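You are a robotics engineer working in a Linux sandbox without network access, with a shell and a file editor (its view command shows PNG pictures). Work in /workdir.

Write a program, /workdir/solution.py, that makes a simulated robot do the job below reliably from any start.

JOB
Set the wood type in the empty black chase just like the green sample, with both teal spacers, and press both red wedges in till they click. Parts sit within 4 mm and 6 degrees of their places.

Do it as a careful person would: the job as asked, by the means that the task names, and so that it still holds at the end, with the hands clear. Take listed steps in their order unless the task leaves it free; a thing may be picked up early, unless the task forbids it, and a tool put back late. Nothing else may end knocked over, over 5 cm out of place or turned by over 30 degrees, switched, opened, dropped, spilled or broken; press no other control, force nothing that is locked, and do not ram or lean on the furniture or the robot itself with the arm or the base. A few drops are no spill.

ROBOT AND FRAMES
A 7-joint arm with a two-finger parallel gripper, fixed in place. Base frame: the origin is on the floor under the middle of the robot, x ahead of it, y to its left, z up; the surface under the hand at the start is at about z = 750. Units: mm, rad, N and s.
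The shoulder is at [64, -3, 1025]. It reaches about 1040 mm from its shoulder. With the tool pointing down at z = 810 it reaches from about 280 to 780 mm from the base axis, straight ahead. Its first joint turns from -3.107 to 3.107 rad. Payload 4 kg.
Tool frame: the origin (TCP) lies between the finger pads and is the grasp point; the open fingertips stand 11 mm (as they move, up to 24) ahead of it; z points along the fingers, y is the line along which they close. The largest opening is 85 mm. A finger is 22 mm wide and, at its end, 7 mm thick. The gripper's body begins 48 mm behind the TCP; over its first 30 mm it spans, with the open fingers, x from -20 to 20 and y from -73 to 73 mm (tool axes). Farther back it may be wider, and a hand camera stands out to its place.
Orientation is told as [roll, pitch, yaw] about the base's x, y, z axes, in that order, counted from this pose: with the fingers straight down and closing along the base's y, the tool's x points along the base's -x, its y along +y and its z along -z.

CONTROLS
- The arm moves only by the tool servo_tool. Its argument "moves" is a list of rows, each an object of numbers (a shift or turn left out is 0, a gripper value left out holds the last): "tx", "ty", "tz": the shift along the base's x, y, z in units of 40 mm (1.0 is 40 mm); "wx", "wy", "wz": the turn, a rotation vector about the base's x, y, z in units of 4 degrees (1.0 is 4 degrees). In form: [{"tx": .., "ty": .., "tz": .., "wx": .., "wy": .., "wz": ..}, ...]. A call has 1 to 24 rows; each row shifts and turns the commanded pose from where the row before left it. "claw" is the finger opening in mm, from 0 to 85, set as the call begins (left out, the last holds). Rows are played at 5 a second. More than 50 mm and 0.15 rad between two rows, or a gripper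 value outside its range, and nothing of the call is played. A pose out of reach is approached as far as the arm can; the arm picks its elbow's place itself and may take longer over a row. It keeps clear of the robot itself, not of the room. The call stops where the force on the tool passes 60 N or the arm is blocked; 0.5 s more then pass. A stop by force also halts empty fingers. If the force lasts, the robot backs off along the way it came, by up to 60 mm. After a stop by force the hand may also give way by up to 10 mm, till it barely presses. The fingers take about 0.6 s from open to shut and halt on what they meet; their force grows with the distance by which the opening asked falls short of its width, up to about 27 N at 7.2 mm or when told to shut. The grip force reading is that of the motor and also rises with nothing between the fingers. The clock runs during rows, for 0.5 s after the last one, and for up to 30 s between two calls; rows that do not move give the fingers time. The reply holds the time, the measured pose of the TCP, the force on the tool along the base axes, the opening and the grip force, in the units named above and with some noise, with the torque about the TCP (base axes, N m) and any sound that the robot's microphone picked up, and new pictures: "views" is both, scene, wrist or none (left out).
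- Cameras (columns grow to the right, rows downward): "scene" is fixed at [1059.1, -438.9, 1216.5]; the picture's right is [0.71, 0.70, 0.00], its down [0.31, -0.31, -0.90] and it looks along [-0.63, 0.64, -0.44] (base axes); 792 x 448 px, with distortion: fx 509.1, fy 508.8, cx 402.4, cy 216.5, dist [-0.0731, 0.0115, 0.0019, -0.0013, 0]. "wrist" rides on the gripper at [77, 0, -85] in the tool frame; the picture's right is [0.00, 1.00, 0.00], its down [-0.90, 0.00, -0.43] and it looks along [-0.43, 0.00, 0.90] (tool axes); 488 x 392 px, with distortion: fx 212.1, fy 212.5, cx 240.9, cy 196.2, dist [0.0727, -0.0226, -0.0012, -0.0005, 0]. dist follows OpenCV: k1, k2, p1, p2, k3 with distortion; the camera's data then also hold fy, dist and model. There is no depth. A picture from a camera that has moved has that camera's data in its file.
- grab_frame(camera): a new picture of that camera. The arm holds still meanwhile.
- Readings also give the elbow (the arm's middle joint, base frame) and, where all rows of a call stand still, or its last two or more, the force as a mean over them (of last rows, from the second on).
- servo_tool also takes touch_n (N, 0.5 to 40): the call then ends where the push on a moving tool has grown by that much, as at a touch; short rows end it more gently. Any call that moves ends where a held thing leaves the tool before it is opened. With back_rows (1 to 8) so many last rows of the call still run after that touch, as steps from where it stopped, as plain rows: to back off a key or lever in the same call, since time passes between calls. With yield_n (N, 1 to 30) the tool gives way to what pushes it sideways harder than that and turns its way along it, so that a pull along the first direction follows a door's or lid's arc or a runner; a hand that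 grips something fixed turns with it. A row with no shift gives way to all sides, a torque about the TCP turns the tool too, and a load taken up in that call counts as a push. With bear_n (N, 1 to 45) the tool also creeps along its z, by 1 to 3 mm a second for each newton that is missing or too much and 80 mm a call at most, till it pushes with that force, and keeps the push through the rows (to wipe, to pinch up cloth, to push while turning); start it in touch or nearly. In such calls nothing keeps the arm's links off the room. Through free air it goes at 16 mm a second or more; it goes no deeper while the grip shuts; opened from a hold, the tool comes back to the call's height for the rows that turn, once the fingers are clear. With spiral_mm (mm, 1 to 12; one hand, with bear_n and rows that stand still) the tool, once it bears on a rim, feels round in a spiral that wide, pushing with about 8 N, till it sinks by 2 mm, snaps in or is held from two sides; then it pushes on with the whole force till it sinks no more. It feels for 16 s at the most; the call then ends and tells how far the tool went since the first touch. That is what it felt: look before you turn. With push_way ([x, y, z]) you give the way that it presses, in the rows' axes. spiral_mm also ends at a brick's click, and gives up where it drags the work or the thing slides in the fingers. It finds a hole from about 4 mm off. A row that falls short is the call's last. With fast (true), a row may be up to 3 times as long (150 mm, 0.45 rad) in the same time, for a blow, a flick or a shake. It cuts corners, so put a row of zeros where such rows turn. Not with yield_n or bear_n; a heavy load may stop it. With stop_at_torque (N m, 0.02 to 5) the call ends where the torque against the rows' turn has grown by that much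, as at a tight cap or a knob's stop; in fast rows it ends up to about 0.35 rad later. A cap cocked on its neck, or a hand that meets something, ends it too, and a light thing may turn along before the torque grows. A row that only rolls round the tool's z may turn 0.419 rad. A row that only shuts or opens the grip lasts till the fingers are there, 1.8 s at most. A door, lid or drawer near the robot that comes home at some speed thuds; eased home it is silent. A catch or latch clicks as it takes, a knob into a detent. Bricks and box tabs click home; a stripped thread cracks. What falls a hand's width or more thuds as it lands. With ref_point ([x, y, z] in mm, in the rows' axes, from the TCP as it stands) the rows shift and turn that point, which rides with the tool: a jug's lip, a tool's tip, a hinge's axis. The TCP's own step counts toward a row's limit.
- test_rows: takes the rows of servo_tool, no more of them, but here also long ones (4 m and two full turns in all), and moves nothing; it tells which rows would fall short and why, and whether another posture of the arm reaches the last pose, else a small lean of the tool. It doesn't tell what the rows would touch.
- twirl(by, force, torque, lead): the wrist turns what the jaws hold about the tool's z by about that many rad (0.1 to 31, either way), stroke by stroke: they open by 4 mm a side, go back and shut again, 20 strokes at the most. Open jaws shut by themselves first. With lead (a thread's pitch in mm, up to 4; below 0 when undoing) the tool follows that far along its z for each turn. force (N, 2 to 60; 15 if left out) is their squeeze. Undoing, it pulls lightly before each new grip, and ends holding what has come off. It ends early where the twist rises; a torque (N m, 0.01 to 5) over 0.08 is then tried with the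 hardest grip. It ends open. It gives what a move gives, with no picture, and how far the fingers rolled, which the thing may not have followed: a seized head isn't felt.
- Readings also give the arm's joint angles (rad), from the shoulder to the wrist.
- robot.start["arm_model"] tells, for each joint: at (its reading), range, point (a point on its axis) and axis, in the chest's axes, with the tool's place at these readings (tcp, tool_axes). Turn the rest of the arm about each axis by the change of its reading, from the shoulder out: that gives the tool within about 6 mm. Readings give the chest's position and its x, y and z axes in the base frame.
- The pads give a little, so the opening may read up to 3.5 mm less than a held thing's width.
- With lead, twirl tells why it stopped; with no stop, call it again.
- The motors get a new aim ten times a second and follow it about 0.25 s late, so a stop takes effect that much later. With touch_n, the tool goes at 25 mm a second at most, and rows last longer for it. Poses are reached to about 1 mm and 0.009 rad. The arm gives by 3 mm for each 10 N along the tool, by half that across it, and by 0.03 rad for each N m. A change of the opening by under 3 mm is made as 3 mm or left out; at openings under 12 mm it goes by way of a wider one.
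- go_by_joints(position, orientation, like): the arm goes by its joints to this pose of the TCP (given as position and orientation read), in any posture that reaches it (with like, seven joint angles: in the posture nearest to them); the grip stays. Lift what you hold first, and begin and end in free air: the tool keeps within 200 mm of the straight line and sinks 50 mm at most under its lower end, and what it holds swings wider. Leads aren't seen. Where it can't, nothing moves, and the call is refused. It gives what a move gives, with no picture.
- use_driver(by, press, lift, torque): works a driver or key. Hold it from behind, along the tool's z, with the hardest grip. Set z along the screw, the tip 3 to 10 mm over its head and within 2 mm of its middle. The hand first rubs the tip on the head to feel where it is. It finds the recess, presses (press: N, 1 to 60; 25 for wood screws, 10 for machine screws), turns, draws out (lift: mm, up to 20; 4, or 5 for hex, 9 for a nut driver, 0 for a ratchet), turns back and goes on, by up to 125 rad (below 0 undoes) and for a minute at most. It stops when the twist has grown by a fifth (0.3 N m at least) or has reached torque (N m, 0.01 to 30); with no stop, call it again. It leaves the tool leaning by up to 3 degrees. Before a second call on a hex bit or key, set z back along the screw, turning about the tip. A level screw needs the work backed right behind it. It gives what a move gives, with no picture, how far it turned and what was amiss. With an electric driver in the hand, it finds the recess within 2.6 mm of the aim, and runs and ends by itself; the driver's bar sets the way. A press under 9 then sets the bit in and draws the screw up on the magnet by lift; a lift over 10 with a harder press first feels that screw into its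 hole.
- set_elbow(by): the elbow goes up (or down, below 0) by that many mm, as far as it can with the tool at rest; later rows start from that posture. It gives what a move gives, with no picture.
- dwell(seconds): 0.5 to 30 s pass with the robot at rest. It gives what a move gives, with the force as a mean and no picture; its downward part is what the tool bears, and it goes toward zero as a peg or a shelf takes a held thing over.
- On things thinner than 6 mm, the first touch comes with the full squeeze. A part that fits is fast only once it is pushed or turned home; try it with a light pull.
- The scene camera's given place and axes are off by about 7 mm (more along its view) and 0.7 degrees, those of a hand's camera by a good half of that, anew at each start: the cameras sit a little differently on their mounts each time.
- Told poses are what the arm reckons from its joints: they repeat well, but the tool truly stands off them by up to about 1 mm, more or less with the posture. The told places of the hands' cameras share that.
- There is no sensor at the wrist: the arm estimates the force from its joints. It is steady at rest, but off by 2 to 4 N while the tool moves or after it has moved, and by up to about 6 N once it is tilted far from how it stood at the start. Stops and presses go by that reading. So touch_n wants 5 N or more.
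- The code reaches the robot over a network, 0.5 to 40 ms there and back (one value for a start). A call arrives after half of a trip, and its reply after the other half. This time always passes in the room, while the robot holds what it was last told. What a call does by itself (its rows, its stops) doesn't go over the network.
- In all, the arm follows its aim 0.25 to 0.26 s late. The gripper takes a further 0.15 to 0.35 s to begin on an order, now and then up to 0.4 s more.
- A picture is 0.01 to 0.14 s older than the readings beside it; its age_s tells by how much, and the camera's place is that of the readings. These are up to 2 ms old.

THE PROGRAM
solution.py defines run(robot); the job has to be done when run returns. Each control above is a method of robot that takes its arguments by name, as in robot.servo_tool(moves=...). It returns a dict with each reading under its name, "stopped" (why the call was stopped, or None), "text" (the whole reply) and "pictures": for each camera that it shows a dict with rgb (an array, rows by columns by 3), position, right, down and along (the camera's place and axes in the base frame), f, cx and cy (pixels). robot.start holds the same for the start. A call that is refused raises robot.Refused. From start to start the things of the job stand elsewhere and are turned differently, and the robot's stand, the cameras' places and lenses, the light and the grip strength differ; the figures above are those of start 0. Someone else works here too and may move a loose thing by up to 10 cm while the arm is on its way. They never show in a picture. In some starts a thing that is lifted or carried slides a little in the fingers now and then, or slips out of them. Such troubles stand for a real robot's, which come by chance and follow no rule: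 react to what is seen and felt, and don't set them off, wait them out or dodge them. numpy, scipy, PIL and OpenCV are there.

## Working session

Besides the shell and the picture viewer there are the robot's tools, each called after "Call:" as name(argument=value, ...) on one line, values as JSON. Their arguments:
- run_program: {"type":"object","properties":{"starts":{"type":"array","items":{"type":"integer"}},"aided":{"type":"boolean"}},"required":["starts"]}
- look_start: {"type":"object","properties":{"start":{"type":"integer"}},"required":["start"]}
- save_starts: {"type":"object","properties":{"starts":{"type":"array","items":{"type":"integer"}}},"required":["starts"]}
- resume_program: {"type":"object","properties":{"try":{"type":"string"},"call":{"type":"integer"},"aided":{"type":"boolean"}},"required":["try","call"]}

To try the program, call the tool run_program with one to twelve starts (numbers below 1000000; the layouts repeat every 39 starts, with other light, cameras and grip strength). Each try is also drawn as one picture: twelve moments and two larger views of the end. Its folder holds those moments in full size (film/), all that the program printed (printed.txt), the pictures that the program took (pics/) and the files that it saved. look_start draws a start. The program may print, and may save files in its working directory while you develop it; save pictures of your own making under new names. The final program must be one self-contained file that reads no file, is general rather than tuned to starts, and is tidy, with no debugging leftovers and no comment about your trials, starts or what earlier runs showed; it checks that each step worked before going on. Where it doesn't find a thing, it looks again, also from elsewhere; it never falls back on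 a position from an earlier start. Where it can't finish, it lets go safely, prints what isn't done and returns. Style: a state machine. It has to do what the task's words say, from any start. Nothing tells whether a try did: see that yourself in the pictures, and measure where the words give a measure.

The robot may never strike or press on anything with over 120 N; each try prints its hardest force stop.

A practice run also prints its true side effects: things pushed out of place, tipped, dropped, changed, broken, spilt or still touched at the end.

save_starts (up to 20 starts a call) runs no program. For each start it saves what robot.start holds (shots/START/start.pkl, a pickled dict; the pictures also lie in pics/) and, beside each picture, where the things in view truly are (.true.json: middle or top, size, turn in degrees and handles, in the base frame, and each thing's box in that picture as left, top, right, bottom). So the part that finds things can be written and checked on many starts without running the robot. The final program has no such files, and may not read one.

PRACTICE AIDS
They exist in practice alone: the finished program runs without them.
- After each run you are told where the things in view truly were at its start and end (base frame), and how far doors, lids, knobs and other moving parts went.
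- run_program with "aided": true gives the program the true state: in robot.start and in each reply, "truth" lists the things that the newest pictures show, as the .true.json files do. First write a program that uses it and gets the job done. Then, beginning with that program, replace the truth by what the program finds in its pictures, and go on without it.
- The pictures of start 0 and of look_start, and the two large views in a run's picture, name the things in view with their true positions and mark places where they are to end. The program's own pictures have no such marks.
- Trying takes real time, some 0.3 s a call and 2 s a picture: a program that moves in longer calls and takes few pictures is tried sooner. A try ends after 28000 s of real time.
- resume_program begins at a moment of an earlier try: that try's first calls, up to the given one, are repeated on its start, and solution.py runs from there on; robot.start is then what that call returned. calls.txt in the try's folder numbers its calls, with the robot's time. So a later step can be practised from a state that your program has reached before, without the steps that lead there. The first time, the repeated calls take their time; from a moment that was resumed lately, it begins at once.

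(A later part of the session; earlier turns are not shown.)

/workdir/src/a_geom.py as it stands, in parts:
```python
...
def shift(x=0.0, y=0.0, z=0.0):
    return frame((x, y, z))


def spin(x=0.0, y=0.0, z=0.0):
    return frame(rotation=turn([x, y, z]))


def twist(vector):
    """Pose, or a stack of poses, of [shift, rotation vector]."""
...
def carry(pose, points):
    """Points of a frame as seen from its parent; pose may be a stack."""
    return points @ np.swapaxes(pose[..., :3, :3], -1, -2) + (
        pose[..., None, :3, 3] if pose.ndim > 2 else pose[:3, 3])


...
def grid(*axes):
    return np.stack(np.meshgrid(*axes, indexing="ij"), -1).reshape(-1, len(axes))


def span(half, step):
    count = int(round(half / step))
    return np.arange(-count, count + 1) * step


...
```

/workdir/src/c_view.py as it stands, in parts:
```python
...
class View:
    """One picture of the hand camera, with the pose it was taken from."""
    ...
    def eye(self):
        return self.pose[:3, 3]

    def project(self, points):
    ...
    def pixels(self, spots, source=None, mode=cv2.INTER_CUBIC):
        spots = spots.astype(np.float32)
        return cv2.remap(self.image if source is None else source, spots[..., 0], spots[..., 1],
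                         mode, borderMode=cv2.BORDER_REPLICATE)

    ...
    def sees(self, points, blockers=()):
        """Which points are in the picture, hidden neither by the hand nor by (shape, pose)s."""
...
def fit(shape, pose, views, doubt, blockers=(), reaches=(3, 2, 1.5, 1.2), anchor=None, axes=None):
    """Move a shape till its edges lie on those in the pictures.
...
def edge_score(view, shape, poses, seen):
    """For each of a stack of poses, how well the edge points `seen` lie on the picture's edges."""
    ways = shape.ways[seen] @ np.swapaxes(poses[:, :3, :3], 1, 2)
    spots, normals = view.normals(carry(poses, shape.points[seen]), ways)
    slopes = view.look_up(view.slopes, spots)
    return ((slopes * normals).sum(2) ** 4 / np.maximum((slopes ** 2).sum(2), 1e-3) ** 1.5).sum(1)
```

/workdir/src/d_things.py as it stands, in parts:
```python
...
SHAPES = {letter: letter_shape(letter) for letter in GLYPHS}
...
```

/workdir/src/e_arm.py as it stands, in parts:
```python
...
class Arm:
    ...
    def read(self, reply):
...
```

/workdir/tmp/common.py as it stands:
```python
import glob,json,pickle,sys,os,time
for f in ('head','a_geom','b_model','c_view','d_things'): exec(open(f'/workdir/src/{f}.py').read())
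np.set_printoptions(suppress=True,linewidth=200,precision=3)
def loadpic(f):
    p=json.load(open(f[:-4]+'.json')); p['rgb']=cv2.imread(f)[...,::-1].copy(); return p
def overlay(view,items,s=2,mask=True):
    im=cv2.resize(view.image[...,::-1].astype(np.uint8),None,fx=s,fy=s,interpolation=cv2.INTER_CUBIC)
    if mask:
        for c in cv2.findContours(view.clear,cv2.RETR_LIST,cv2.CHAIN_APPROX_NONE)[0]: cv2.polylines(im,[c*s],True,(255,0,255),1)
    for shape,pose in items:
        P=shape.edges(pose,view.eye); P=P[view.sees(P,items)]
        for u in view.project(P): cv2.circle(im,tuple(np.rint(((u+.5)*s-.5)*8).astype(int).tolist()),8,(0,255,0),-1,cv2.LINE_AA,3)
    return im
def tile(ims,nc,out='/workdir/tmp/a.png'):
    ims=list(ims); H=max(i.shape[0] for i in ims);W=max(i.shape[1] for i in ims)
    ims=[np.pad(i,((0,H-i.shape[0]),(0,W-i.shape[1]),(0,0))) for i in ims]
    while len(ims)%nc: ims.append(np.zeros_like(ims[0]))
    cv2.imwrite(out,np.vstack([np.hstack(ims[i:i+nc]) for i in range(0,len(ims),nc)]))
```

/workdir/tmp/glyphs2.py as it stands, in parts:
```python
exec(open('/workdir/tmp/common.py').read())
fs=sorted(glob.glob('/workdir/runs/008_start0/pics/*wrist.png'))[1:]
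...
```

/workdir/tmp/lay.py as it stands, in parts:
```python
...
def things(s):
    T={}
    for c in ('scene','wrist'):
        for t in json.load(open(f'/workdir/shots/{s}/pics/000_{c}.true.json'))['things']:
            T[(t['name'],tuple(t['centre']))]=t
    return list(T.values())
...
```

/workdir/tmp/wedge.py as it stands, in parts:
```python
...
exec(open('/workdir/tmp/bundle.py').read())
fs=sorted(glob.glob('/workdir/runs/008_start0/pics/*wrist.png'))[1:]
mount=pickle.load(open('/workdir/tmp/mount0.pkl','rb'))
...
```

Call:
run_program(starts=[41,42,46,51,54,55,59,62,67,69,73,75])

```text
start 41: the program ran to its end; ended at 30 s after 21 calls; force stops 0; side effects: none; picture: runs/012_start41/film.png
truly, at the start (base frame, mm): black chase middle [574.0, 278.0, 758.0], turned -63.0 degrees; letter d block middle [486.0, 422.0, 762.0], turned -34.0 degrees; letter g block middle [361.0, 368.0, 762.0], turned -29.0 degrees; letter s block middle [285.0, 518.0, 762.0], turned -111.0 degrees; letter a block middle [300.0, 388.0, 762.0], turned -132.0 degrees; letter n block middle [194.0, 613.0, 762.0], turned 4.0 degrees; letter e block middle [415.0, 237.0, 762.0], turned 170.0 degrees; letter r block middle [206.0, 436.0, 762.0], turned -152.0 degrees; spacing block middle [845.0, 156.0, 760.0], turned 130.0 degrees; spacing stick middle [713.0, -26.0, 760.0], turned 108.0 degrees; red wedge middle [475.0, 194.0, 756.0], turned 145.0 degrees; red wedge middle [750.0, 136.0, 756.0], turned -173.0 degrees; red flat brush middle [724.0, 357.0, 758.0], turned -41.0 degrees; wooden paste brush middle [558.0, 502.0, 758.0], turned -43.0 degrees
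truly, at the end (base frame, mm): black chase middle [574.0, 278.0, 758.0], turned -63.0 degrees; letter d block middle [486.0, 422.0, 762.0], turned -34.0 degrees; letter g block middle [361.0, 368.0, 762.0], turned -29.0 degrees; letter s block middle [285.0, 518.0, 762.0], turned -111.0 degrees; letter a block middle [300.0, 388.0, 762.0], turned -132.0 degrees; letter e block middle [415.0, 237.0, 762.0], turned 170.0 degrees; letter r block middle [206.0, 436.0, 762.0], turned -152.0 degrees; spacing block middle [845.0, 156.0, 760.0], turned 130.0 degrees; spacing stick middle [713.0, -26.0, 760.0], turned 108.0 degrees; red wedge middle [475.0, 194.0, 756.0], turned 145.0 degrees; red wedge middle [750.0, 136.0, 756.0], turned -173.0 degrees; green sample chase middle [868.0, -2.0, 776.0], turned -45.0 degrees; red flat brush middle [724.0, 357.0, 758.0], turned -41.0 degrees
truly, parts that move: right table drawer slides from 0 (shut) to 320 (open) mm: 0 at the start, 0 to 0 on the way, 0 at the end; left table drawer slides from 0 (shut) to 320 (open) mm: 0 at the start, 0 to 0 on the way, 0 at the end

start 42: the program ran to its end; ended at 29 s after 21 calls; force stops 0; side effects: none; picture: runs/012_start42/film.png
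truly, at the start (base frame, mm): black chase middle [617.0, 310.0, 758.0], turned -45.0 degrees; letter d block middle [254.0, 587.0, 762.0], turned -116.0 degrees; letter g block middle [445.0, 564.0, 762.0], turned -16.0 degrees; letter s block middle [509.0, 483.0, 762.0], turned 146.0 degrees; letter a block middle [745.0, 325.0, 762.0], turned -99.0 degrees; letter n block middle [431.0, 408.0, 762.0], turned 13.0 degrees; letter e block middle [385.0, 623.0, 762.0], turned -79.0 degrees; letter r block middle [408.0, 506.0, 762.0], turned -102.0 degrees; spacing block middle [481.0, 310.0, 760.0], turned 22.0 degrees; spacing stick middle [749.0, 28.0, 760.0], turned -39.0 degrees; red wedge middle [716.0, 180.0, 756.0], turned 36.0 degrees; red wedge middle [635.0, 151.0, 756.0], turned 179.0 degrees
truly, at the end (base frame, mm): black chase middle [617.0, 310.0, 758.0], turned -45.0 degrees; letter d block middle [254.0, 587.0, 762.0], turned -116.0 degrees; letter g block middle [445.0, 564.0, 762.0], turned -16.0 degrees; letter s block middle [509.0, 483.0, 762.0], turned 146.0 degrees; letter a block middle [745.0, 325.0, 762.0], turned -99.0 degrees; letter n block middle [431.0, 408.0, 762.0], turned 13.0 degrees; letter e block middle [385.0, 623.0, 762.0], turned -79.0 degrees; letter r block middle [408.0, 506.0, 762.0], turned -102.0 degrees; spacing block middle [481.0, 310.0, 760.0], turned 22.0 degrees; spacing stick middle [749.0, 28.0, 760.0], turned -39.0 degrees; red wedge middle [716.0, 180.0, 756.0], turned 36.0 degrees; red wedge middle [635.0, 151.0, 756.0], turned 179.0 degrees
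truly, parts that move: right table drawer slides from 0 (shut) to 320 (open) mm: 0 at the start, 0 to 0 on the way, 0 at the end; left table drawer slides from 0 (shut) to 320 (open) mm: 0 at the start, 0 to 0 on the way, 0 at the end

start 46: the program ran to its end; ended at 29 s after 21 calls; force stops 0; side effects: none; picture: runs/012_start46/film.png
truly, at the start (base frame, mm): black chase middle [584.0, 241.0, 758.0], turned -166.0 degrees; letter d block middle [405.0, 412.0, 762.0], turned 69.0 degrees; letter g block middle [439.0, 468.0, 762.0], turned -133.0 degrees; letter s block middle [483.0, 115.0, 762.0], turned 52.0 degrees; letter a block middle [342.0, 322.0, 762.0], turned -132.0 degrees; letter n block middle [422.0, 604.0, 764.0], turned -145.0 degrees; letter e block middle [305.0, 482.0, 762.0], turned 52.0 degrees; letter r block middle [403.0, 266.0, 762.0], turned -117.0 degrees; spacing block middle [751.0, 116.0, 760.0], turned -106.0 degrees; spacing stick middle [724.0, -27.0, 760.0], turned 131.0 degrees; red wedge middle [753.0, 207.0, 756.0], turned 34.0 degrees; red wedge middle [713.0, 59.0, 756.0], turned -68.0 degrees
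truly, at the end (base frame, mm): black chase middle [584.0, 241.0, 758.0], turned -166.0 degrees; letter d block middle [405.0, 412.0, 762.0], turned 69.0 degrees; letter g block middle [439.0, 468.0, 762.0], turned -133.0 degrees; letter s block middle [483.0, 115.0, 762.0], turned 52.0 degrees; letter a block middle [342.0, 322.0, 762.0], turned -132.0 degrees; letter n block middle [422.0, 604.0, 764.0], turned -145.0 degrees; letter e block middle [305.0, 482.0, 762.0], turned 52.0 degrees; letter r block middle [403.0, 266.0, 762.0], turned -117.0 degrees; spacing block middle [751.0, 116.0, 760.0], turned -106.0 degrees; spacing stick middle [724.0, -27.0, 760.0], turned 131.0 degrees; red wedge middle [753.0, 207.0, 756.0], turned 34.0 degrees; red wedge middle [713.0, 59.0, 756.0], turned -68.0 degrees; red flat brush middle [811.0, 292.0, 758.0], turned -42.0 degrees
truly, parts that move: right table drawer slides from 0 (shut) to 320 (open) mm: 0 at the start, 0 to 0 on the way, 0 at the end

start 51: the program ran to its end; ended at 32 s after 22 calls; force stops 0; side effects: none; picture: runs/012_start51/film.png
truly, at the start (base frame, mm): black chase middle [675.0, 297.0, 758.0], turned 130.0 degrees; letter d block middle [521.0, 441.0, 762.0], turned -113.0 degrees; letter g block middle [437.0, 558.0, 762.0], turned 174.0 degrees; letter s block middle [402.0, 369.0, 762.0], turned 56.0 degrees; letter a block middle [391.0, 477.0, 762.0], turned 46.0 degrees; letter n block middle [478.0, 362.0, 762.0], turned 40.0 degrees; letter e block middle [245.0, 511.0, 762.0], turned 103.0 degrees; letter r block middle [340.0, 560.0, 762.0], turned -85.0 degrees; spacing block middle [626.0, 163.0, 760.0], turned -152.0 degrees; spacing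 stick middle [759.0, 143.0, 760.0], turned -125.0 degrees; red wedge middle [720.0, 6.0, 756.0], turned 0.0 degrees; red wedge middle [556.0, 272.0, 756.0], turned 175.0 degrees; blue glued book block middle [172.0, 681.0, 786.0], turned 48.0 degrees; rust glued book block middle [169.0, 679.0, 762.0], turned 45.0 degrees
truly, at the end (base frame, mm): black chase middle [675.0, 297.0, 758.0], turned 130.0 degrees; letter d block middle [521.0, 441.0, 762.0], turned -113.0 degrees; letter g block middle [437.0, 558.0, 762.0], turned 174.0 degrees; letter s block middle [402.0, 369.0, 762.0], turned 56.0 degrees; letter a block middle [391.0, 477.0, 762.0], turned 46.0 degrees; letter n block middle [478.0, 362.0, 762.0], turned 40.0 degrees; letter e block middle [245.0, 511.0, 762.0], turned 103.0 degrees; letter r block middle [340.0, 560.0, 762.0], turned -85.0 degrees; spacing block middle [626.0, 163.0, 760.0], turned -152.0 degrees; spacing stick middle [759.0, 143.0, 760.0], turned -125.0 degrees; red wedge middle [720.0, 6.0, 756.0], turned 0.0 degrees; red wedge middle [556.0, 272.0, 756.0], turned 175.0 degrees

start 54: the program ran to its end; ended at 31 s after 22 calls; force stops 0; side effects: none; picture: runs/012_start54/film.png
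truly, at the start (base frame, mm): black chase middle [662.0, 331.0, 758.0], turned -49.0 degrees; letter d block middle [539.0, 474.0, 762.0], turned -114.0 degrees; letter g block middle [374.0, 566.0, 762.0], turned 151.0 degrees; letter s block middle [424.0, 529.0, 762.0], turned -67.0 degrees; letter a block middle [407.0, 365.0, 762.0], turned 36.0 degrees; letter n block middle [430.0, 295.0, 762.0], turned 50.0 degrees; letter e block middle [630.0, 188.0, 762.0], turned 64.0 degrees; letter r block middle [552.0, 276.0, 762.0], turned 43.0 degrees; spacing block middle [772.0, 204.0, 760.0], turned -19.0 degrees; spacing stick middle [621.0, 127.0, 760.0], turned -39.0 degrees; red wedge middle [824.0, 125.0, 756.0], turned -174.0 degrees; red wedge middle [737.0, -16.0, 756.0], turned 126.0 degrees; wooden paste brush middle [629.0, 502.0, 758.0], turned -43.0 degrees; red flat brush middle [795.0, 357.0, 758.0], turned -41.0 degrees; bone folder middle [501.0, 644.0, 756.0], turned -37.0 degrees
truly, at the end (base frame, mm): black chase middle [662.0, 331.0, 758.0], turned -49.0 degrees; letter d block middle [539.0, 474.0, 762.0], turned -114.0 degrees; letter g block middle [374.0, 566.0, 762.0], turned 151.0 degrees; letter s block middle [424.0, 529.0, 762.0], turned -67.0 degrees; letter a block middle [407.0, 365.0, 762.0], turned 36.0 degrees; letter n block middle [430.0, 295.0, 762.0], turned 50.0 degrees; letter e block middle [630.0, 188.0, 762.0], turned 64.0 degrees; letter r block middle [552.0, 276.0, 762.0], turned 43.0 degrees; spacing block middle [772.0, 204.0, 760.0], turned -19.0 degrees; spacing stick middle [621.0, 127.0, 760.0], turned -39.0 degrees; red wedge middle [824.0, 125.0, 756.0], turned -174.0 degrees; red wedge middle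 [737.0, -16.0, 756.0], turned 126.0 degrees

start 55: the program ran to its end; ended at 31 s after 22 calls; force stops 0; side effects: none; picture: runs/012_start55/film.png
truly, at the start (base frame, mm): black chase middle [685.0, 328.0, 758.0], turned -45.0 degrees; letter d block middle [430.0, 393.0, 762.0], turned -46.0 degrees; letter g block middle [492.0, 313.0, 762.0], turned 92.0 degrees; letter s block middle [637.0, 236.0, 762.0], turned 68.0 degrees; letter a block middle [453.0, 518.0, 762.0], turned -105.0 degrees; letter n block middle [428.0, 589.0, 762.0], turned 38.0 degrees; letter e block middle [573.0, 283.0, 762.0], turned -49.0 degrees; letter r block middle [361.0, 485.0, 762.0], turned 16.0 degrees; spacing block middle [875.0, 142.0, 760.0], turned -44.0 degrees; spacing stick middle [727.0, 88.0, 760.0], turned 127.0 degrees; red wedge middle [855.0, 209.0, 756.0], turned 177.0 degrees; red wedge middle [797.0, 118.0, 756.0], turned 50.0 degrees
truly, at the end (base frame, mm): black chase middle [685.0, 328.0, 758.0], turned -45.0 degrees; letter d block middle [430.0, 393.0, 762.0], turned -46.0 degrees; letter g block middle [492.0, 313.0, 762.0], turned 92.0 degrees; letter s block middle [637.0, 236.0, 762.0], turned 68.0 degrees; letter a block middle [453.0, 518.0, 762.0], turned -105.0 degrees; letter n block middle [428.0, 589.0, 762.0], turned 38.0 degrees; letter e block middle [573.0, 283.0, 762.0], turned -49.0 degrees; letter r block middle [361.0, 485.0, 762.0], turned 16.0 degrees; spacing block middle [875.0, 142.0, 760.0], turned -44.0 degrees; spacing stick middle [727.0, 88.0, 760.0], turned 127.0 degrees; red wedge middle [855.0, 209.0, 756.0], turned 177.0 degrees; red wedge middle [797.0, 118.0, 756.0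], turned 50.0 degrees
truly, parts that move: left table drawer slides from 0 (shut) to 320 (open) mm: 0 at the start, 0 to 0 on the way, 0 at the end

start 59: the program ran to its end; ended at 31 s after 22 calls; force stops 0; side effects: none; picture: runs/012_start59/film.png
truly, at the start (base frame, mm): black chase middle [644.0, 151.0, 758.0], turned -50.0 degrees; letter d block middle [513.0, 341.0, 762.0], turned -47.0 degrees; letter g block middle [499.0, 420.0, 762.0], turned -137.0 degrees; letter s block middle [458.0, 252.0, 762.0], turned 72.0 degrees; letter a block middle [229.0, 424.0, 762.0], turned -32.0 degrees; letter n block middle [360.0, 235.0, 762.0], turned -129.0 degrees; letter e block middle [334.0, 304.0, 762.0], turned -35.0 degrees; letter r block middle [432.0, 205.0, 762.0], turned 37.0 degrees; spacing block middle [773.0, 36.0, 760.0], turned 35.0 degrees; spacing stick middle [566.0, 73.0, 760.0], turned 131.0 degrees; red wedge middle [836.0, 93.0, 756.0], turned -9.0 degrees; red wedge middle [710.0, -70.0, 756.0], turned -98.0 degrees; bone folder middle [466.0, 538.0, 756.0], turned -37.0 degrees; left table drawer middle [409.0, 409.0, 658.0], slid to 0.0 (shut 0.0, open 320.0); blue glued book block middle [136.0, 575.0, 786.0], turned 48.0 degrees; wooden paste brush middle [594.0, 396.0, 758.0], turned -43.0 degrees
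truly, at the end (base frame, mm): black chase middle [644.0, 151.0, 758.0], turned -50.0 degrees; letter d block middle [513.0, 341.0, 762.0], turned -47.0 degrees; letter g block middle [499.0, 420.0, 762.0], turned -137.0 degrees; letter s block middle [458.0, 252.0, 762.0], turned 72.0 degrees; letter a block middle [229.0, 424.0, 762.0], turned -32.0 degrees; letter n block middle [360.0, 235.0, 762.0], turned -129.0 degrees; letter e block middle [334.0, 304.0, 762.0], turned -35.0 degrees; letter r block middle [432.0, 205.0, 762.0], turned 37.0 degrees; spacing block middle [773.0, 36.0, 760.0], turned 35.0 degrees; spacing stick middle [566.0, 73.0, 760.0], turned 131.0 degrees; red wedge middle [836.0, 93.0, 756.0], turned -9.0 degrees; red wedge middle [710.0, -70.0, 756.0], turned -98.0 degrees; red flat brush middle [760.0, 251.0, 758.0], turned -41.0 degrees; wooden paste brush middle [594.0, 396.0, 758.0], turned -43.0 degrees
truly, parts that move: left table drawer slides from 0 (shut) to 320 (open) mm: 0 at the start, 0 to 0 on the way, 0 at the end; right table drawer slides from 0 (shut) to 320 (open) mm: 0 at the start, 0 to 0 on the way, 0 at the end

start 62: the program ran to its end; ended at 30 s after 21 calls; force stops 0; side effects: none; picture: runs/012_start62/film.png
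truly, at the start (base frame, mm): black chase middle [600.0, 69.0, 758.0], turned -45.0 degrees; letter d block middle [541.0, 326.0, 762.0], turned -59.0 degrees; letter g block middle [426.0, 435.0, 762.0], turned 155.0 degrees; letter s block middle [490.0, 377.0, 762.0], turned 134.0 degrees; letter a block middle [388.0, 232.0, 762.0], turned 139.0 degrees; letter n block middle [313.0, 354.0, 762.0], turned 77.0 degrees; letter e block middle [501.0, 252.0, 762.0], turned 32.0 degrees; letter r block middle [728.0, 195.0, 762.0], turned 102.0 degrees; spacing block middle [629.0, 222.0, 760.0], turned -60.0 degrees; spacing stick middle [625.0, -70.0, 760.0], turned 132.0 degrees; red wedge middle [773.0, -91.0, 756.0], turned -140.0 degrees; red wedge middle [799.0, -31.0, 756.0], turned -152.0 degrees; bone folder middle [537.0, 467.0, 756.0], turned -37.0 degrees; blue glued book block middle [207.0, 504.0, 786.0], turned 48.0 degrees; rubber stamp middle [360.0, 566.0, 789.0], turned -45.0 degrees; rust glued book block middle [205.0, 502.0, 762.0], turned 45.0 degrees
truly, at the end (base frame, mm): black chase middle [600.0, 69.0, 758.0], turned -45.0 degrees; letter d block middle [541.0, 326.0, 762.0], turned -59.0 degrees; letter g block middle [426.0, 435.0, 762.0], turned 155.0 degrees; letter s block middle [490.0, 377.0, 762.0], turned 134.0 degrees; letter a block middle [388.0, 232.0, 762.0], turned 139.0 degrees; letter n block middle [313.0, 354.0, 762.0], turned 77.0 degrees; letter e block middle [501.0, 252.0, 762.0], turned 32.0 degrees; letter r block middle [728.0, 195.0, 762.0], turned 102.0 degrees; spacing block middle [629.0, 222.0, 760.0], turned -60.0 degrees; spacing stick middle [625.0, -70.0, 760.0], turned 132.0 degrees; red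 wedge middle [773.0, -91.0, 756.0], turned -140.0 degrees; red wedge middle [799.0, -31.0, 756.0], turned -152.0 degrees; wooden paste brush middle [664.0, 325.0, 758.0], turned -43.0 degrees; red flat brush middle [830.0, 180.0, 758.0], turned -41.0 degrees
truly, parts that move: journal front cover turns from 90 (shut) to 0 (open) degrees: 88.7 at the start, 88.7 to 88.7 on the way, 88.7 at the end

start 67: the program ran to its end; ended at 30 s after 21 calls; force stops 0; side effects: none; picture: runs/012_start67/film.png
truly, at the start (base frame, mm): black chase middle [377.0, 476.0, 758.0], turned -46.0 degrees; letter d block middle [110.0, 755.0, 762.0], turned -60.0 degrees; letter g block middle [129.0, 588.0, 762.0], turned -133.0 degrees; letter s block middle [442.0, 536.0, 762.0], turned 30.0 degrees; letter a block middle [221.0, 593.0, 762.0], turned -44.0 degrees; letter n block middle [174.0, 525.0, 762.0], turned 142.0 degrees; letter e block middle [239.0, 455.0, 762.0], turned 42.0 degrees; letter r block middle [400.0, 296.0, 762.0], turned 39.0 degrees; spacing block middle [530.0, 481.0, 760.0], turned -125.0 degrees; spacing stick middle [621.0, 365.0, 760.0], turned -47.0 degrees; red wedge middle [546.0, 222.0, 756.0], turned 127.0 degrees; red wedge middle [511.0, 159.0, 756.0], turned -44.0 degrees
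truly, at the end (base frame, mm): black chase middle [377.0, 476.0, 758.0], turned -46.0 degrees; letter d block middle [110.0, 755.0, 762.0], turned -60.0 degrees; letter g block middle [129.0, 588.0, 762.0], turned -133.0 degrees; letter s block middle [442.0, 536.0, 762.0], turned 30.0 degrees; letter a block middle [221.0, 593.0, 762.0], turned -44.0 degrees; letter n block middle [174.0, 525.0, 762.0], turned 142.0 degrees; letter e block middle [239.0, 455.0, 762.0], turned 42.0 degrees; letter r block middle [400.0, 296.0, 762.0], turned 39.0 degrees; spacing block middle [530.0, 481.0, 760.0], turned -125.0 degrees; spacing stick middle [621.0, 365.0, 760.0], turned -47.0 degrees; red wedge middle [546.0, 222.0, 756.0], turned 127.0 degrees; red wedge middle [511.0, 159.0, 756.0], turned -44.0 degrees; green sample chase middle [726.0, 140.0, 776.0], turned -45.0 degrees; right table drawer middle [727.0, 161.0, 658.0], slid to 0.0 (shut 0.0, open 320.0); teal painted board middle [891.0, -113.0, 751.0], turned -41.0 degrees; beige card tag middle [877.0, 184.0, 750.0], turned -45.0 degrees
truly, parts that move: right table drawer slides from 0 (shut) to 320 (open) mm: 0 at the start, 0 to 0 on the way, 0 at the end; punch lever turns from 0 (shut) to 13 (open) degrees: -0 at the start, -0 to -0 on the way, -0 at the end; left table drawer slides from 0 (shut) to 320 (open) mm: 0 at the start, 0 to 0 on the way, 0 at the end

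start 69: the program ran to its end; ended at 30 s after 21 calls; force stops 0; side effects: none; picture: runs/012_start69/film.png
truly, at the start (base frame, mm): black chase middle [562.0, 271.0, 758.0], turned -43.0 degrees; letter d block middle [331.0, 573.0, 762.0], turned -5.0 degrees; letter g block middle [588.0, 367.0, 762.0], turned -131.0 degrees; letter s block middle [319.0, 325.0, 762.0], turned -106.0 degrees; letter a block middle [271.0, 414.0, 762.0], turned 22.0 degrees; letter n block middle [465.0, 457.0, 762.0], turned -133.0 degrees; letter e block middle [402.0, 374.0, 762.0], turned 133.0 degrees; letter r block middle [500.0, 156.0, 762.0], turned 122.0 degrees; spacing block middle [578.0, 80.0, 760.0], turned -16.0 degrees; spacing stick middle [699.0, -24.0, 760.0], turned 159.0 degrees; red wedge middle [794.0, 91.0, 756.0], turned 90.0 degrees; red wedge middle [714.0, 120.0, 756.0], turned -177.0 degrees
truly, at the end (base frame, mm): black chase middle [562.0, 271.0, 758.0], turned -43.0 degrees; letter d block middle [331.0, 573.0, 762.0], turned -5.0 degrees; letter g block middle [588.0, 367.0, 762.0], turned -131.0 degrees; letter s block middle [319.0, 325.0, 762.0], turned -106.0 degrees; letter a block middle [271.0, 414.0, 762.0], turned 22.0 degrees; letter n block middle [465.0, 457.0, 762.0], turned -133.0 degrees; letter e block middle [402.0, 374.0, 762.0], turned 133.0 degrees; letter r block middle [500.0, 156.0, 762.0], turned 122.0 degrees; spacing block middle [578.0, 80.0, 760.0], turned -16.0 degrees; spacing stick middle [699.0, -24.0, 760.0], turned 159.0 degrees; red wedge middle [794.0, 91.0, 756.0], turned 90.0 degrees; red wedge middle [714.0, 120.0, 756.0], turned -177.0 degrees; red flat brush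 middle [759.0, 322.0, 758.0], turned -41.0 degrees; green sample chase middle [903.0, -37.0, 776.0], turned -45.0 degrees

start 73: the program ran to its end; ended at 32 s after 22 calls; force stops 0; side effects: none; picture: runs/012_start73/film.png
truly, at the start (base frame, mm): black chase middle [614.0, 311.0, 758.0], turned 25.0 degrees; letter d block middle [490.0, 570.0, 762.0], turned 109.0 degrees; letter g block middle [439.0, 490.0, 762.0], turned 91.0 degrees; letter s block middle [282.0, 544.0, 762.0], turned -55.0 degrees; letter a block middle [584.0, 482.0, 762.0], turned -151.0 degrees; letter n block middle [280.0, 636.0, 762.0], turned -100.0 degrees; letter e block middle [383.0, 541.0, 762.0], turned -32.0 degrees; letter r block middle [449.0, 396.0, 762.0], turned -70.0 degrees; spacing block middle [696.0, 186.0, 760.0], turned 163.0 degrees; spacing stick middle [794.0, 10.0, 760.0], turned 142.0 degrees; red wedge middle [644.0, 126.0, 756.0], turned 142.0 degrees; red wedge middle [774.0, 288.0, 756.0], turned 168.0 degrees
truly, at the end (base frame, mm): black chase middle [614.0, 311.0, 758.0], turned 25.0 degrees; letter d block middle [490.0, 570.0, 762.0], turned 109.0 degrees; letter g block middle [439.0, 490.0, 762.0], turned 91.0 degrees; letter s block middle [282.0, 544.0, 762.0], turned -55.0 degrees; letter a block middle [584.0, 482.0, 762.0], turned -151.0 degrees; letter n block middle [280.0, 636.0, 762.0], turned -100.0 degrees; letter e block middle [383.0, 541.0, 762.0], turned -32.0 degrees; letter r block middle [449.0, 396.0, 762.0], turned -70.0 degrees; spacing block middle [696.0, 186.0, 760.0], turned 163.0 degrees; spacing stick middle [794.0, 10.0, 760.0], turned 142.0 degrees; red wedge middle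 [644.0, 126.0, 756.0], turned 142.0 degrees; red wedge middle [774.0, 288.0, 756.0], turned 168.0 degrees

start 75: the program ran to its end; ended at 30 s after 21 calls; force stops 0; side effects: none; picture: runs/012_start75/film.png
truly, at the start (base frame, mm): black chase middle [571.0, 168.0, 758.0], turned 144.0 degrees; letter d block middle [276.0, 460.0, 762.0], turned -55.0 degrees; letter g block middle [315.0, 555.0, 763.0], turned -124.0 degrees; letter s block middle [455.0, 351.0, 762.0], turned 81.0 degrees; letter a block middle [504.0, 86.0, 762.0], turned 27.0 degrees; letter n block middle [276.0, 350.0, 762.0], turned -104.0 degrees; letter e block middle [379.0, 402.0, 762.0], turned 5.0 degrees; letter r block middle [326.0, 177.0, 762.0], turned -21.0 degrees; spacing block middle [580.0, 22.0, 760.0], turned 41.0 degrees; spacing stick middle [588.0, -75.0, 760.0], turned -30.0 degrees; red wedge middle [676.0, -24.0, 756.0], turned 154.0 degrees; red wedge middle [730.0, 78.0, 756.0], turned 102.0 degrees; wooden paste brush middle [543.0, 399.0, 758.0], turned -44.0 degrees; paste dish middle [545.0, 512.0, 762.0], turned -46.0 degrees; grey cover board middle [653.0, 423.0, 754.0], turned -43.0 degrees; bone folder middle [417.0, 543.0, 756.0], turned -38.0 degrees
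truly, at the end (base frame, mm): black chase middle [571.0, 168.0, 758.0], turned 144.0 degrees; letter d block middle [276.0, 460.0, 762.0], turned -55.0 degrees; letter g block middle [315.0, 555.0, 763.0], turned -124.0 degrees; letter s block middle [455.0, 351.0, 762.0], turned 81.0 degrees; letter a block middle [504.0, 86.0, 762.0], turned 27.0 degrees; letter n block middle [276.0, 350.0, 762.0], turned -104.0 degrees; letter e block middle [379.0, 402.0, 762.0], turned 5.0 degrees; letter r block middle [326.0, 177.0, 762.0], turned -21.0 degrees; spacing block middle [580.0, 22.0, 760.0], turned 41.0 degrees; spacing stick middle [588.0, -75.0, 760.0], turned -30.0 degrees; red wedge middle [676.0, -24.0, 756.0], turned 154.0 degrees; red wedge middle [730.0, 78.0, 756.0], turned 102.0 degrees; red flat brush middle [707.0, 252.0, 758.0], turned -42.0 degrees; green sample chase middle [832.0, -108.0, 776.0], turned -45.0 degrees; wooden paste brush middle [543.0, 399.0, 758.0], turned -44.0 degrees; cream cover board middle [772.0, 311.0, 754.0], turned -43.0 degrees
```

```bash
cd /workdir; cat >> tmp/common.py <<'EOF'
sys.path.insert(0,'/workdir/tmp')
import lay
def truth(s):
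    out=[]
    for t in lay.things(s%39):
        n=t['name']; c=np.array(t['centre'],float); P=shift(c[0],c[1],t['foot_top_z'][0])@spin(z=np.radians(t['yaw']))
        if n.startswith('letter'): out.append((n.split()[1].upper(),P))
        elif n.startswith('spacing'): out.append((n.split()[1],P))
        elif n=='red wedge': out.append(('wedge',P@shift(z=5.85)@spin(x=np.pi/2)@shift(z=-11.5)))
        elif n=='black chase': out.append(('chase',P))
    return out
EOF
cat > tmp/t.py <<'EOF'
exec(open('/workdir/tmp/common.py').read())
def hsv(c):
    return cv2.cvtColor(np.array(c,np.float32).reshape(-1,1,3)/255,cv2.COLOR_RGB2HSV).reshape(-1,3)
rows={}
for d in sorted(glob.glob('runs/01[12]_start*')):
    s=int(d.split('start')[1]); V=[View(loadpic(f),85,np.eye(4)) for f in sorted(glob.glob(d+'/pics/*wrist.png'))]
    C={}
    for n,P in truth(s):
        sh=SHAPES[n]
        for v in V:
            if v.sees(carry(P,sh.points)).mean()<.9: continue
            seen=np.flatnonzero(v.sees(carry(P,sh.points),[(sh,P)]))[::2]
            g=grid(span(9,1),span(9,1),[0],[0],[0],[0]); Ps=twist(g)@P
            f=fit(sh,Ps[edge_score(v,sh,Ps,seen).argmax()],[v],[3,3,5,.01,.01,.02],reaches=(2,1.5,1.2))
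            if f.support<.6: continue
            def add(k,pts): C.setdefault(k,[]).append(np.median(v.pixels(v.project(carry(f.pose,np.array(pts,float)))[None])[0],0))
            if n=='D': add('ink',[(9,y,23) for y in range(-12,12,3)]); add('wood',[(0,y,20) for y in range(-6,6,2)])
            if n in('block','stick'): add('teal',[(0,0,20),(2,2,20),(-2,-2,20)])
            if n=='wedge': add('red',[(0,5.8,12),(5,5.8,12),(-5,5.8,12)])
            if n=='chase': add('rail',[(x,43,17) for x in range(-100,100,20)]); add('bed',[(x,5,5) for x in range(-90,90,20)]); add('table',[(x,-62,0) for x in range(-90,90,20)])
    print(s,' | '.join(k+' '+' '.join(f'{a:.0f}-{b:.0f}' for a,b in zip(*(lambda h:(h.min(0),h.max(0)))(((hsv(C[k])+[60,0,0])%360-[60,0,0])*[1,100,100]))) for k in ('ink','wood','table','teal','red','rail','bed') if k in C))
EOF
python tmp/t.py
```

```text
30 ink 211-213 14-14 29-33 | wood 41-41 42-43 62-71 | table 27-32 33-39 35-44 | teal 183-184 47-55 43-68 | red 1-2 56-61 62-79 | rail 206-206 18-18 29-37 | bed 199-199 18-18 62-70
56 ink 135-211 4-17 22-27 | wood 41-41 43-46 58-60 | table 29-29 35-35 42-42 | teal 180-183 50-55 51-57 | red 2-3 60-62 60-64 | rail 200-200 21-21 28-28 | bed 193-193 22-22 55-55
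67 ink 217-218 26-28 47-53 | wood 45-51 34-38 93-100 | table 22-34 9-31 51-63 | teal 190-191 58-60 75-85 | red -6--1 49-54 62-98 | rail 210-211 31-32 47-49 | bed 204-204 30-31 85-99
41 ink 219-265 3-10 22-28 | wood 35-38 39-52 59-64 | table 28-29 38-43 42-45 | teal 176-181 40-51 41-51 | red 1-3 51-65 53-69 | rail 207-209 12-12 25-28 | bed 189-195 12-12 45-57
42 ink 258-269 4-5 27-31 | wood 36-36 55-56 74-83 | table 29-29 56-56 61-61 | teal 174-177 44-49 48-58 | red 2-4 50-66 68-78 | rail 181-181 5-5 29-29 | bed 186-186 16-16 48-48
46 ink 216-218 11-11 28-29 | wood 38-38 40-46 63-64 | table 28-207 17-40 28-43 | teal 180-182 44-51 45-58 | red 1-3 52-64 53-70 | rail 207-209 15-15 31-32 | bed 196-197 15-17 53-63
51 ink -12-217 0-47 19-39 | wood 36-38 43-53 41-92 | table 29-29 37-37 41-41 | teal 173-175 41-49 49-72 | red 3-6 53-65 51-94 | rail 163-163 6-6 26-26 | bed 158-158 9-9 51-51
54 ink -31-236 1-22 20-31 | wood 34-39 43-49 44-73 | table 27-32 28-52 42-47 | teal 181-183 47-51 54-68 | red -2-3 47-65 63-79 | rail 209-209 16-18 25-38 | bed 195-204 16-19 40-79
55 ink 18-227 14-18 29-40 | wood 35-36 38-42 74-83 | table 22-30 22-50 45-52 | teal 186-187 45-54 52-68 | red -4-1 45-61 71-82 | rail 216-217 20-20 34-43 | bed 207-210 20-21 48-86
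59 ink 31-224 4-30 26-32 | wood 37-40 38-48 59-70 | table 29-29 44-44 44-44 | teal 179-182 45-50 42-62 | red -0-3 48-62 61-70 | rail 210-210 16-16 30-30 | bed 196-196 17-17 53-53
62 ink 54-210 16-18 25-35 | wood 42-43 37-47 68-73 | table 30-30 23-23 41-41 | teal 181-183 45-52 55-67 | red -0-2 50-58 63-71 | rail 206-206 21-21 36-36 | bed 199-199 20-20 80-80
67 ink 213-213 29-29 50-50 | wood 43-43 31-31 85-85 | table 21-34 17-31 63-68 | teal 187-192 53-60 48-100 | red -8--1 45-54 62-93 | rail 210-211 31-33 47-55 | bed 196-204 26-31 85-100
69 ink 201-215 13-18 19-22 | wood 38-41 32-49 38-54 | table 31-32 31-44 36-37 | teal 181-183 47-55 41-50 | red -2-2 44-63 48-58 | rail 203-206 19-21 24-27 | bed 192-198 18-19 42-61
73 ink -60-226 1-2 31-31 | wood 36-36 43-44 72-74 | teal 180-181 40-47 49-64 | red 1-3 49-61 72-81
75 ink 291-293 5-7 22-25 | wood 32-33 50-55 60-61 | table 15-29 7-46 19-27 | teal 177-180 43-50 38-46 | red 0-4 55-69 56-64 | rail 211-214 5-11 23-25 | bed 195-201 9-14 41-42
```

```bash
cd /workdir && ls && cat build.sh && wc -l src/*.py && cat src/head.py src/a_geom.py src/b_model.py
```

```text
__pycache__
build.sh
devlib.py
pics
runs
shots
solution.py
src
start0
tmp
#!/bin/bash
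# build.sh out parts...
out=$1; shift
python - "$out" "$@" <<'PY'
import sys
open(sys.argv[1],'w').write('\n\n\n'.join(open(f'/workdir/src/{p}.py').read().strip('\n') for p in sys.argv[2:])+'\n')
PY
  129 src/a_geom.py
   32 src/b_model.py
  162 src/c_view.py
   76 src/d_things.py
  110 src/e_arm.py
    9 src/head.py
   11 src/x_survey.py
  529 total
from collections import namedtuple
from functools import cached_property, lru_cache

import cv2
import numpy as np
from numpy.linalg import inv, norm
from scipy.optimize import least_squares
from scipy.spatial import ConvexHull, cKDTree
from scipy.spatial.transform import Rotation
# ---------------------------------------------------------------- geometry

def turn(vector):
    """Rotation matrix, or a stack of them, of a rotation vector."""
    return Rotation.from_rotvec(vector).as_matrix()


def turn_vector(matrix):
    return Rotation.from_matrix(matrix).as_rotvec()


def frame(position=(0, 0, 0), rotation=None):
    pose = np.eye(4)
    pose[:3, 3] = position
    if rotation is not None:
        pose[:3, :3] = rotation
    return pose


def shift(x=0.0, y=0.0, z=0.0):
    return frame((x, y, z))


def spin(x=0.0, y=0.0, z=0.0):
    return frame(rotation=turn([x, y, z]))


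def twist(vector):
    """Pose, or a stack of poses, of [shift, rotation vector]."""
    vector = np.asarray(vector, float)
    pose = np.zeros(vector.shape[:-1] + (4, 4))
    pose[..., :3, :3] = turn(vector[..., 3:])
    pose[..., :3, 3] = vector[..., :3]
    pose[..., 3, 3] = 1
    return pose


def untwist(pose):
    return np.r_[pose[:3, 3], turn_vector(pose[:3, :3])]


def carry(pose, points):
    """Points of a frame as seen from its parent; pose may be a stack."""
    return points @ np.swapaxes(pose[..., :3, :3], -1, -2) + (
        pose[..., None, :3, 3] if pose.ndim > 2 else pose[:3, 3])


def unit(vectors):
    return vectors / np.maximum(norm(vectors, axis=-1, keepdims=True), 1e-9)


def wrap(angle):
    return (angle + np.pi) % (2 * np.pi) - np.pi


def heading(pose):
    return np.arctan2(pose[1, 0], pose[0, 0])


def grid(*axes):
    return np.stack(np.meshgrid(*axes, indexing="ij"), -1).reshape(-1, len(axes))


def span(half, step):
    count = int(round(half / step))
    return np.arange(-count, count + 1) * step


class Solid:
    """A convex prism: an outline in two axes, drawn out along the third."""

    def __init__(self, outline, low, high, axis=2):
        outline = np.array(outline, float)
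        near, far = (np.insert(outline, axis, end, axis=1) for end in (low, high))
        self.corners = np.vstack([near, far])
        self.lines = loop(near) + loop(far) + list(zip(near, far))
        self.planes = np.unique(ConvexHull(self.corners).equations.round(6), axis=0)

    def depth(self, points):
        """How far the points lie inside; below zero outside."""
        return -(points @ self.planes[:, :3].T + self.planes[:, 3]).max(-1)

    def hides(self, points, eye, margin):
        start = points @ self.planes[:, :3].T + self.planes[:, 3] - margin
        rate = (eye - points) @ self.planes[:, :3].T
        rate[np.abs(rate) < 1e-9] = 1e-9
        cross = -start / rate
        return np.where(rate < 0, cross, 0).max(1).clip(0) < np.where(rate > 0, cross, 1).min(1)


def loop(points):
    return list(zip(points, np.roll(points, -1, 0)))


def box(x0, x1, y0, y1, z0, z1):
    return Solid([(x0, y0), (x1, y0), (x1, y1), (x0, y1)], z0, z1)


def level(outline, z):
    return loop(np.insert(np.array(outline, float), 2, z, axis=1))


def sample_lines(lines, step):
    """Points along the lines, with each one's direction and its line's number."""
    points, ways, numbers = [], [], []
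    for number, (a, b) in enumerate(lines):
        count = max(1, int(round(norm(b - a) / step)))
        points += [a + (b - a) * (k + 0.5) / count for k in range(count)]
        ways += [unit(b - a)] * count
        numbers += [number] * count
    return np.array(points), np.array(ways), np.array(numbers)


class Shape:
    """A rigid thing: the solids that fill it and the edges that show in pictures."""

    def __init__(self, solids, lines, step=2.5):
        self.solids = solids
        self.points, self.ways, self.numbers = sample_lines(lines, step)
        self.corners = np.vstack([solid.corners for solid in solids])
        self.size = np.ptp(self.corners, axis=0)
        self.middle = (self.corners.max(0) + self.corners.min(0)) / 2
        self.inked = np.zeros(len(self.points), bool)

    def edges(self, pose, eye):
        """The edge points in the base frame; ink runs down the sides that face the eye."""
        outward = np.cross(self.ways, [0, 0, 1])
        facing = ((carry(inv(pose), eye) - self.points) * outward).sum(1) > 0
        return carry(pose, self.points - np.outer(self.inked & facing, [0, 0, 1.3]))
# ---------------------------------------------------------------- the hand

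UP = np.array([0.0, 0.0, 1.0])
DOWN = np.diag([-1.0, 1.0, -1.0, 1.0])      # the tool's axes with the fingers straight down
ROW_UNITS = np.array([40.0] * 3 + [np.radians(4)] * 3)
LATTICE = turn([0, 0, np.pi / 4])           # the arm stands at whole millimetres along these axes
CAMERA = frame((77, 0, -85), Rotation.from_matrix(np.array(
    [[0, 1, 0], [-0.903, 0, -0.43], [-0.43, 0, 0.903]]).T).as_matrix())
NUDGE_SIZES = np.array([0.1] * 3 + [0.001] * 3)
NUDGES = twist(np.diag(NUDGE_SIZES))


def fingertip(gap):
    """How far the fingertips stand ahead of the TCP at an opening."""
    return 11 + 55.4 * (np.sqrt(1 - (gap / 114.3 - 0.085) ** 2) - 0.752)


@lru_cache(maxsize=None)
def _finger_solids(gap):
    half, tip = gap / 2, fingertip(gap)
    solids = [box(-20, 20, -44, 44, -105, -48)]
    for side in (-1, 1):
        solids += [
            box(-11, 11, side * half, side * (half + 7), tip - 38, tip),
            box(-8, 8, side * (half + 7), side * (half + 13), tip - 38, tip - 6),
            Solid([(side * y, z) for y, z in ((half + 1, tip - 42), (half + 12, tip - 37), (half + 33, tip - 43),
                                             (0.15 * gap + 64, tip - 108), (5, -80))], -20, 20, axis=0)]
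    return solids


def finger_solids(gap):
    return _finger_solids(round(gap))
```

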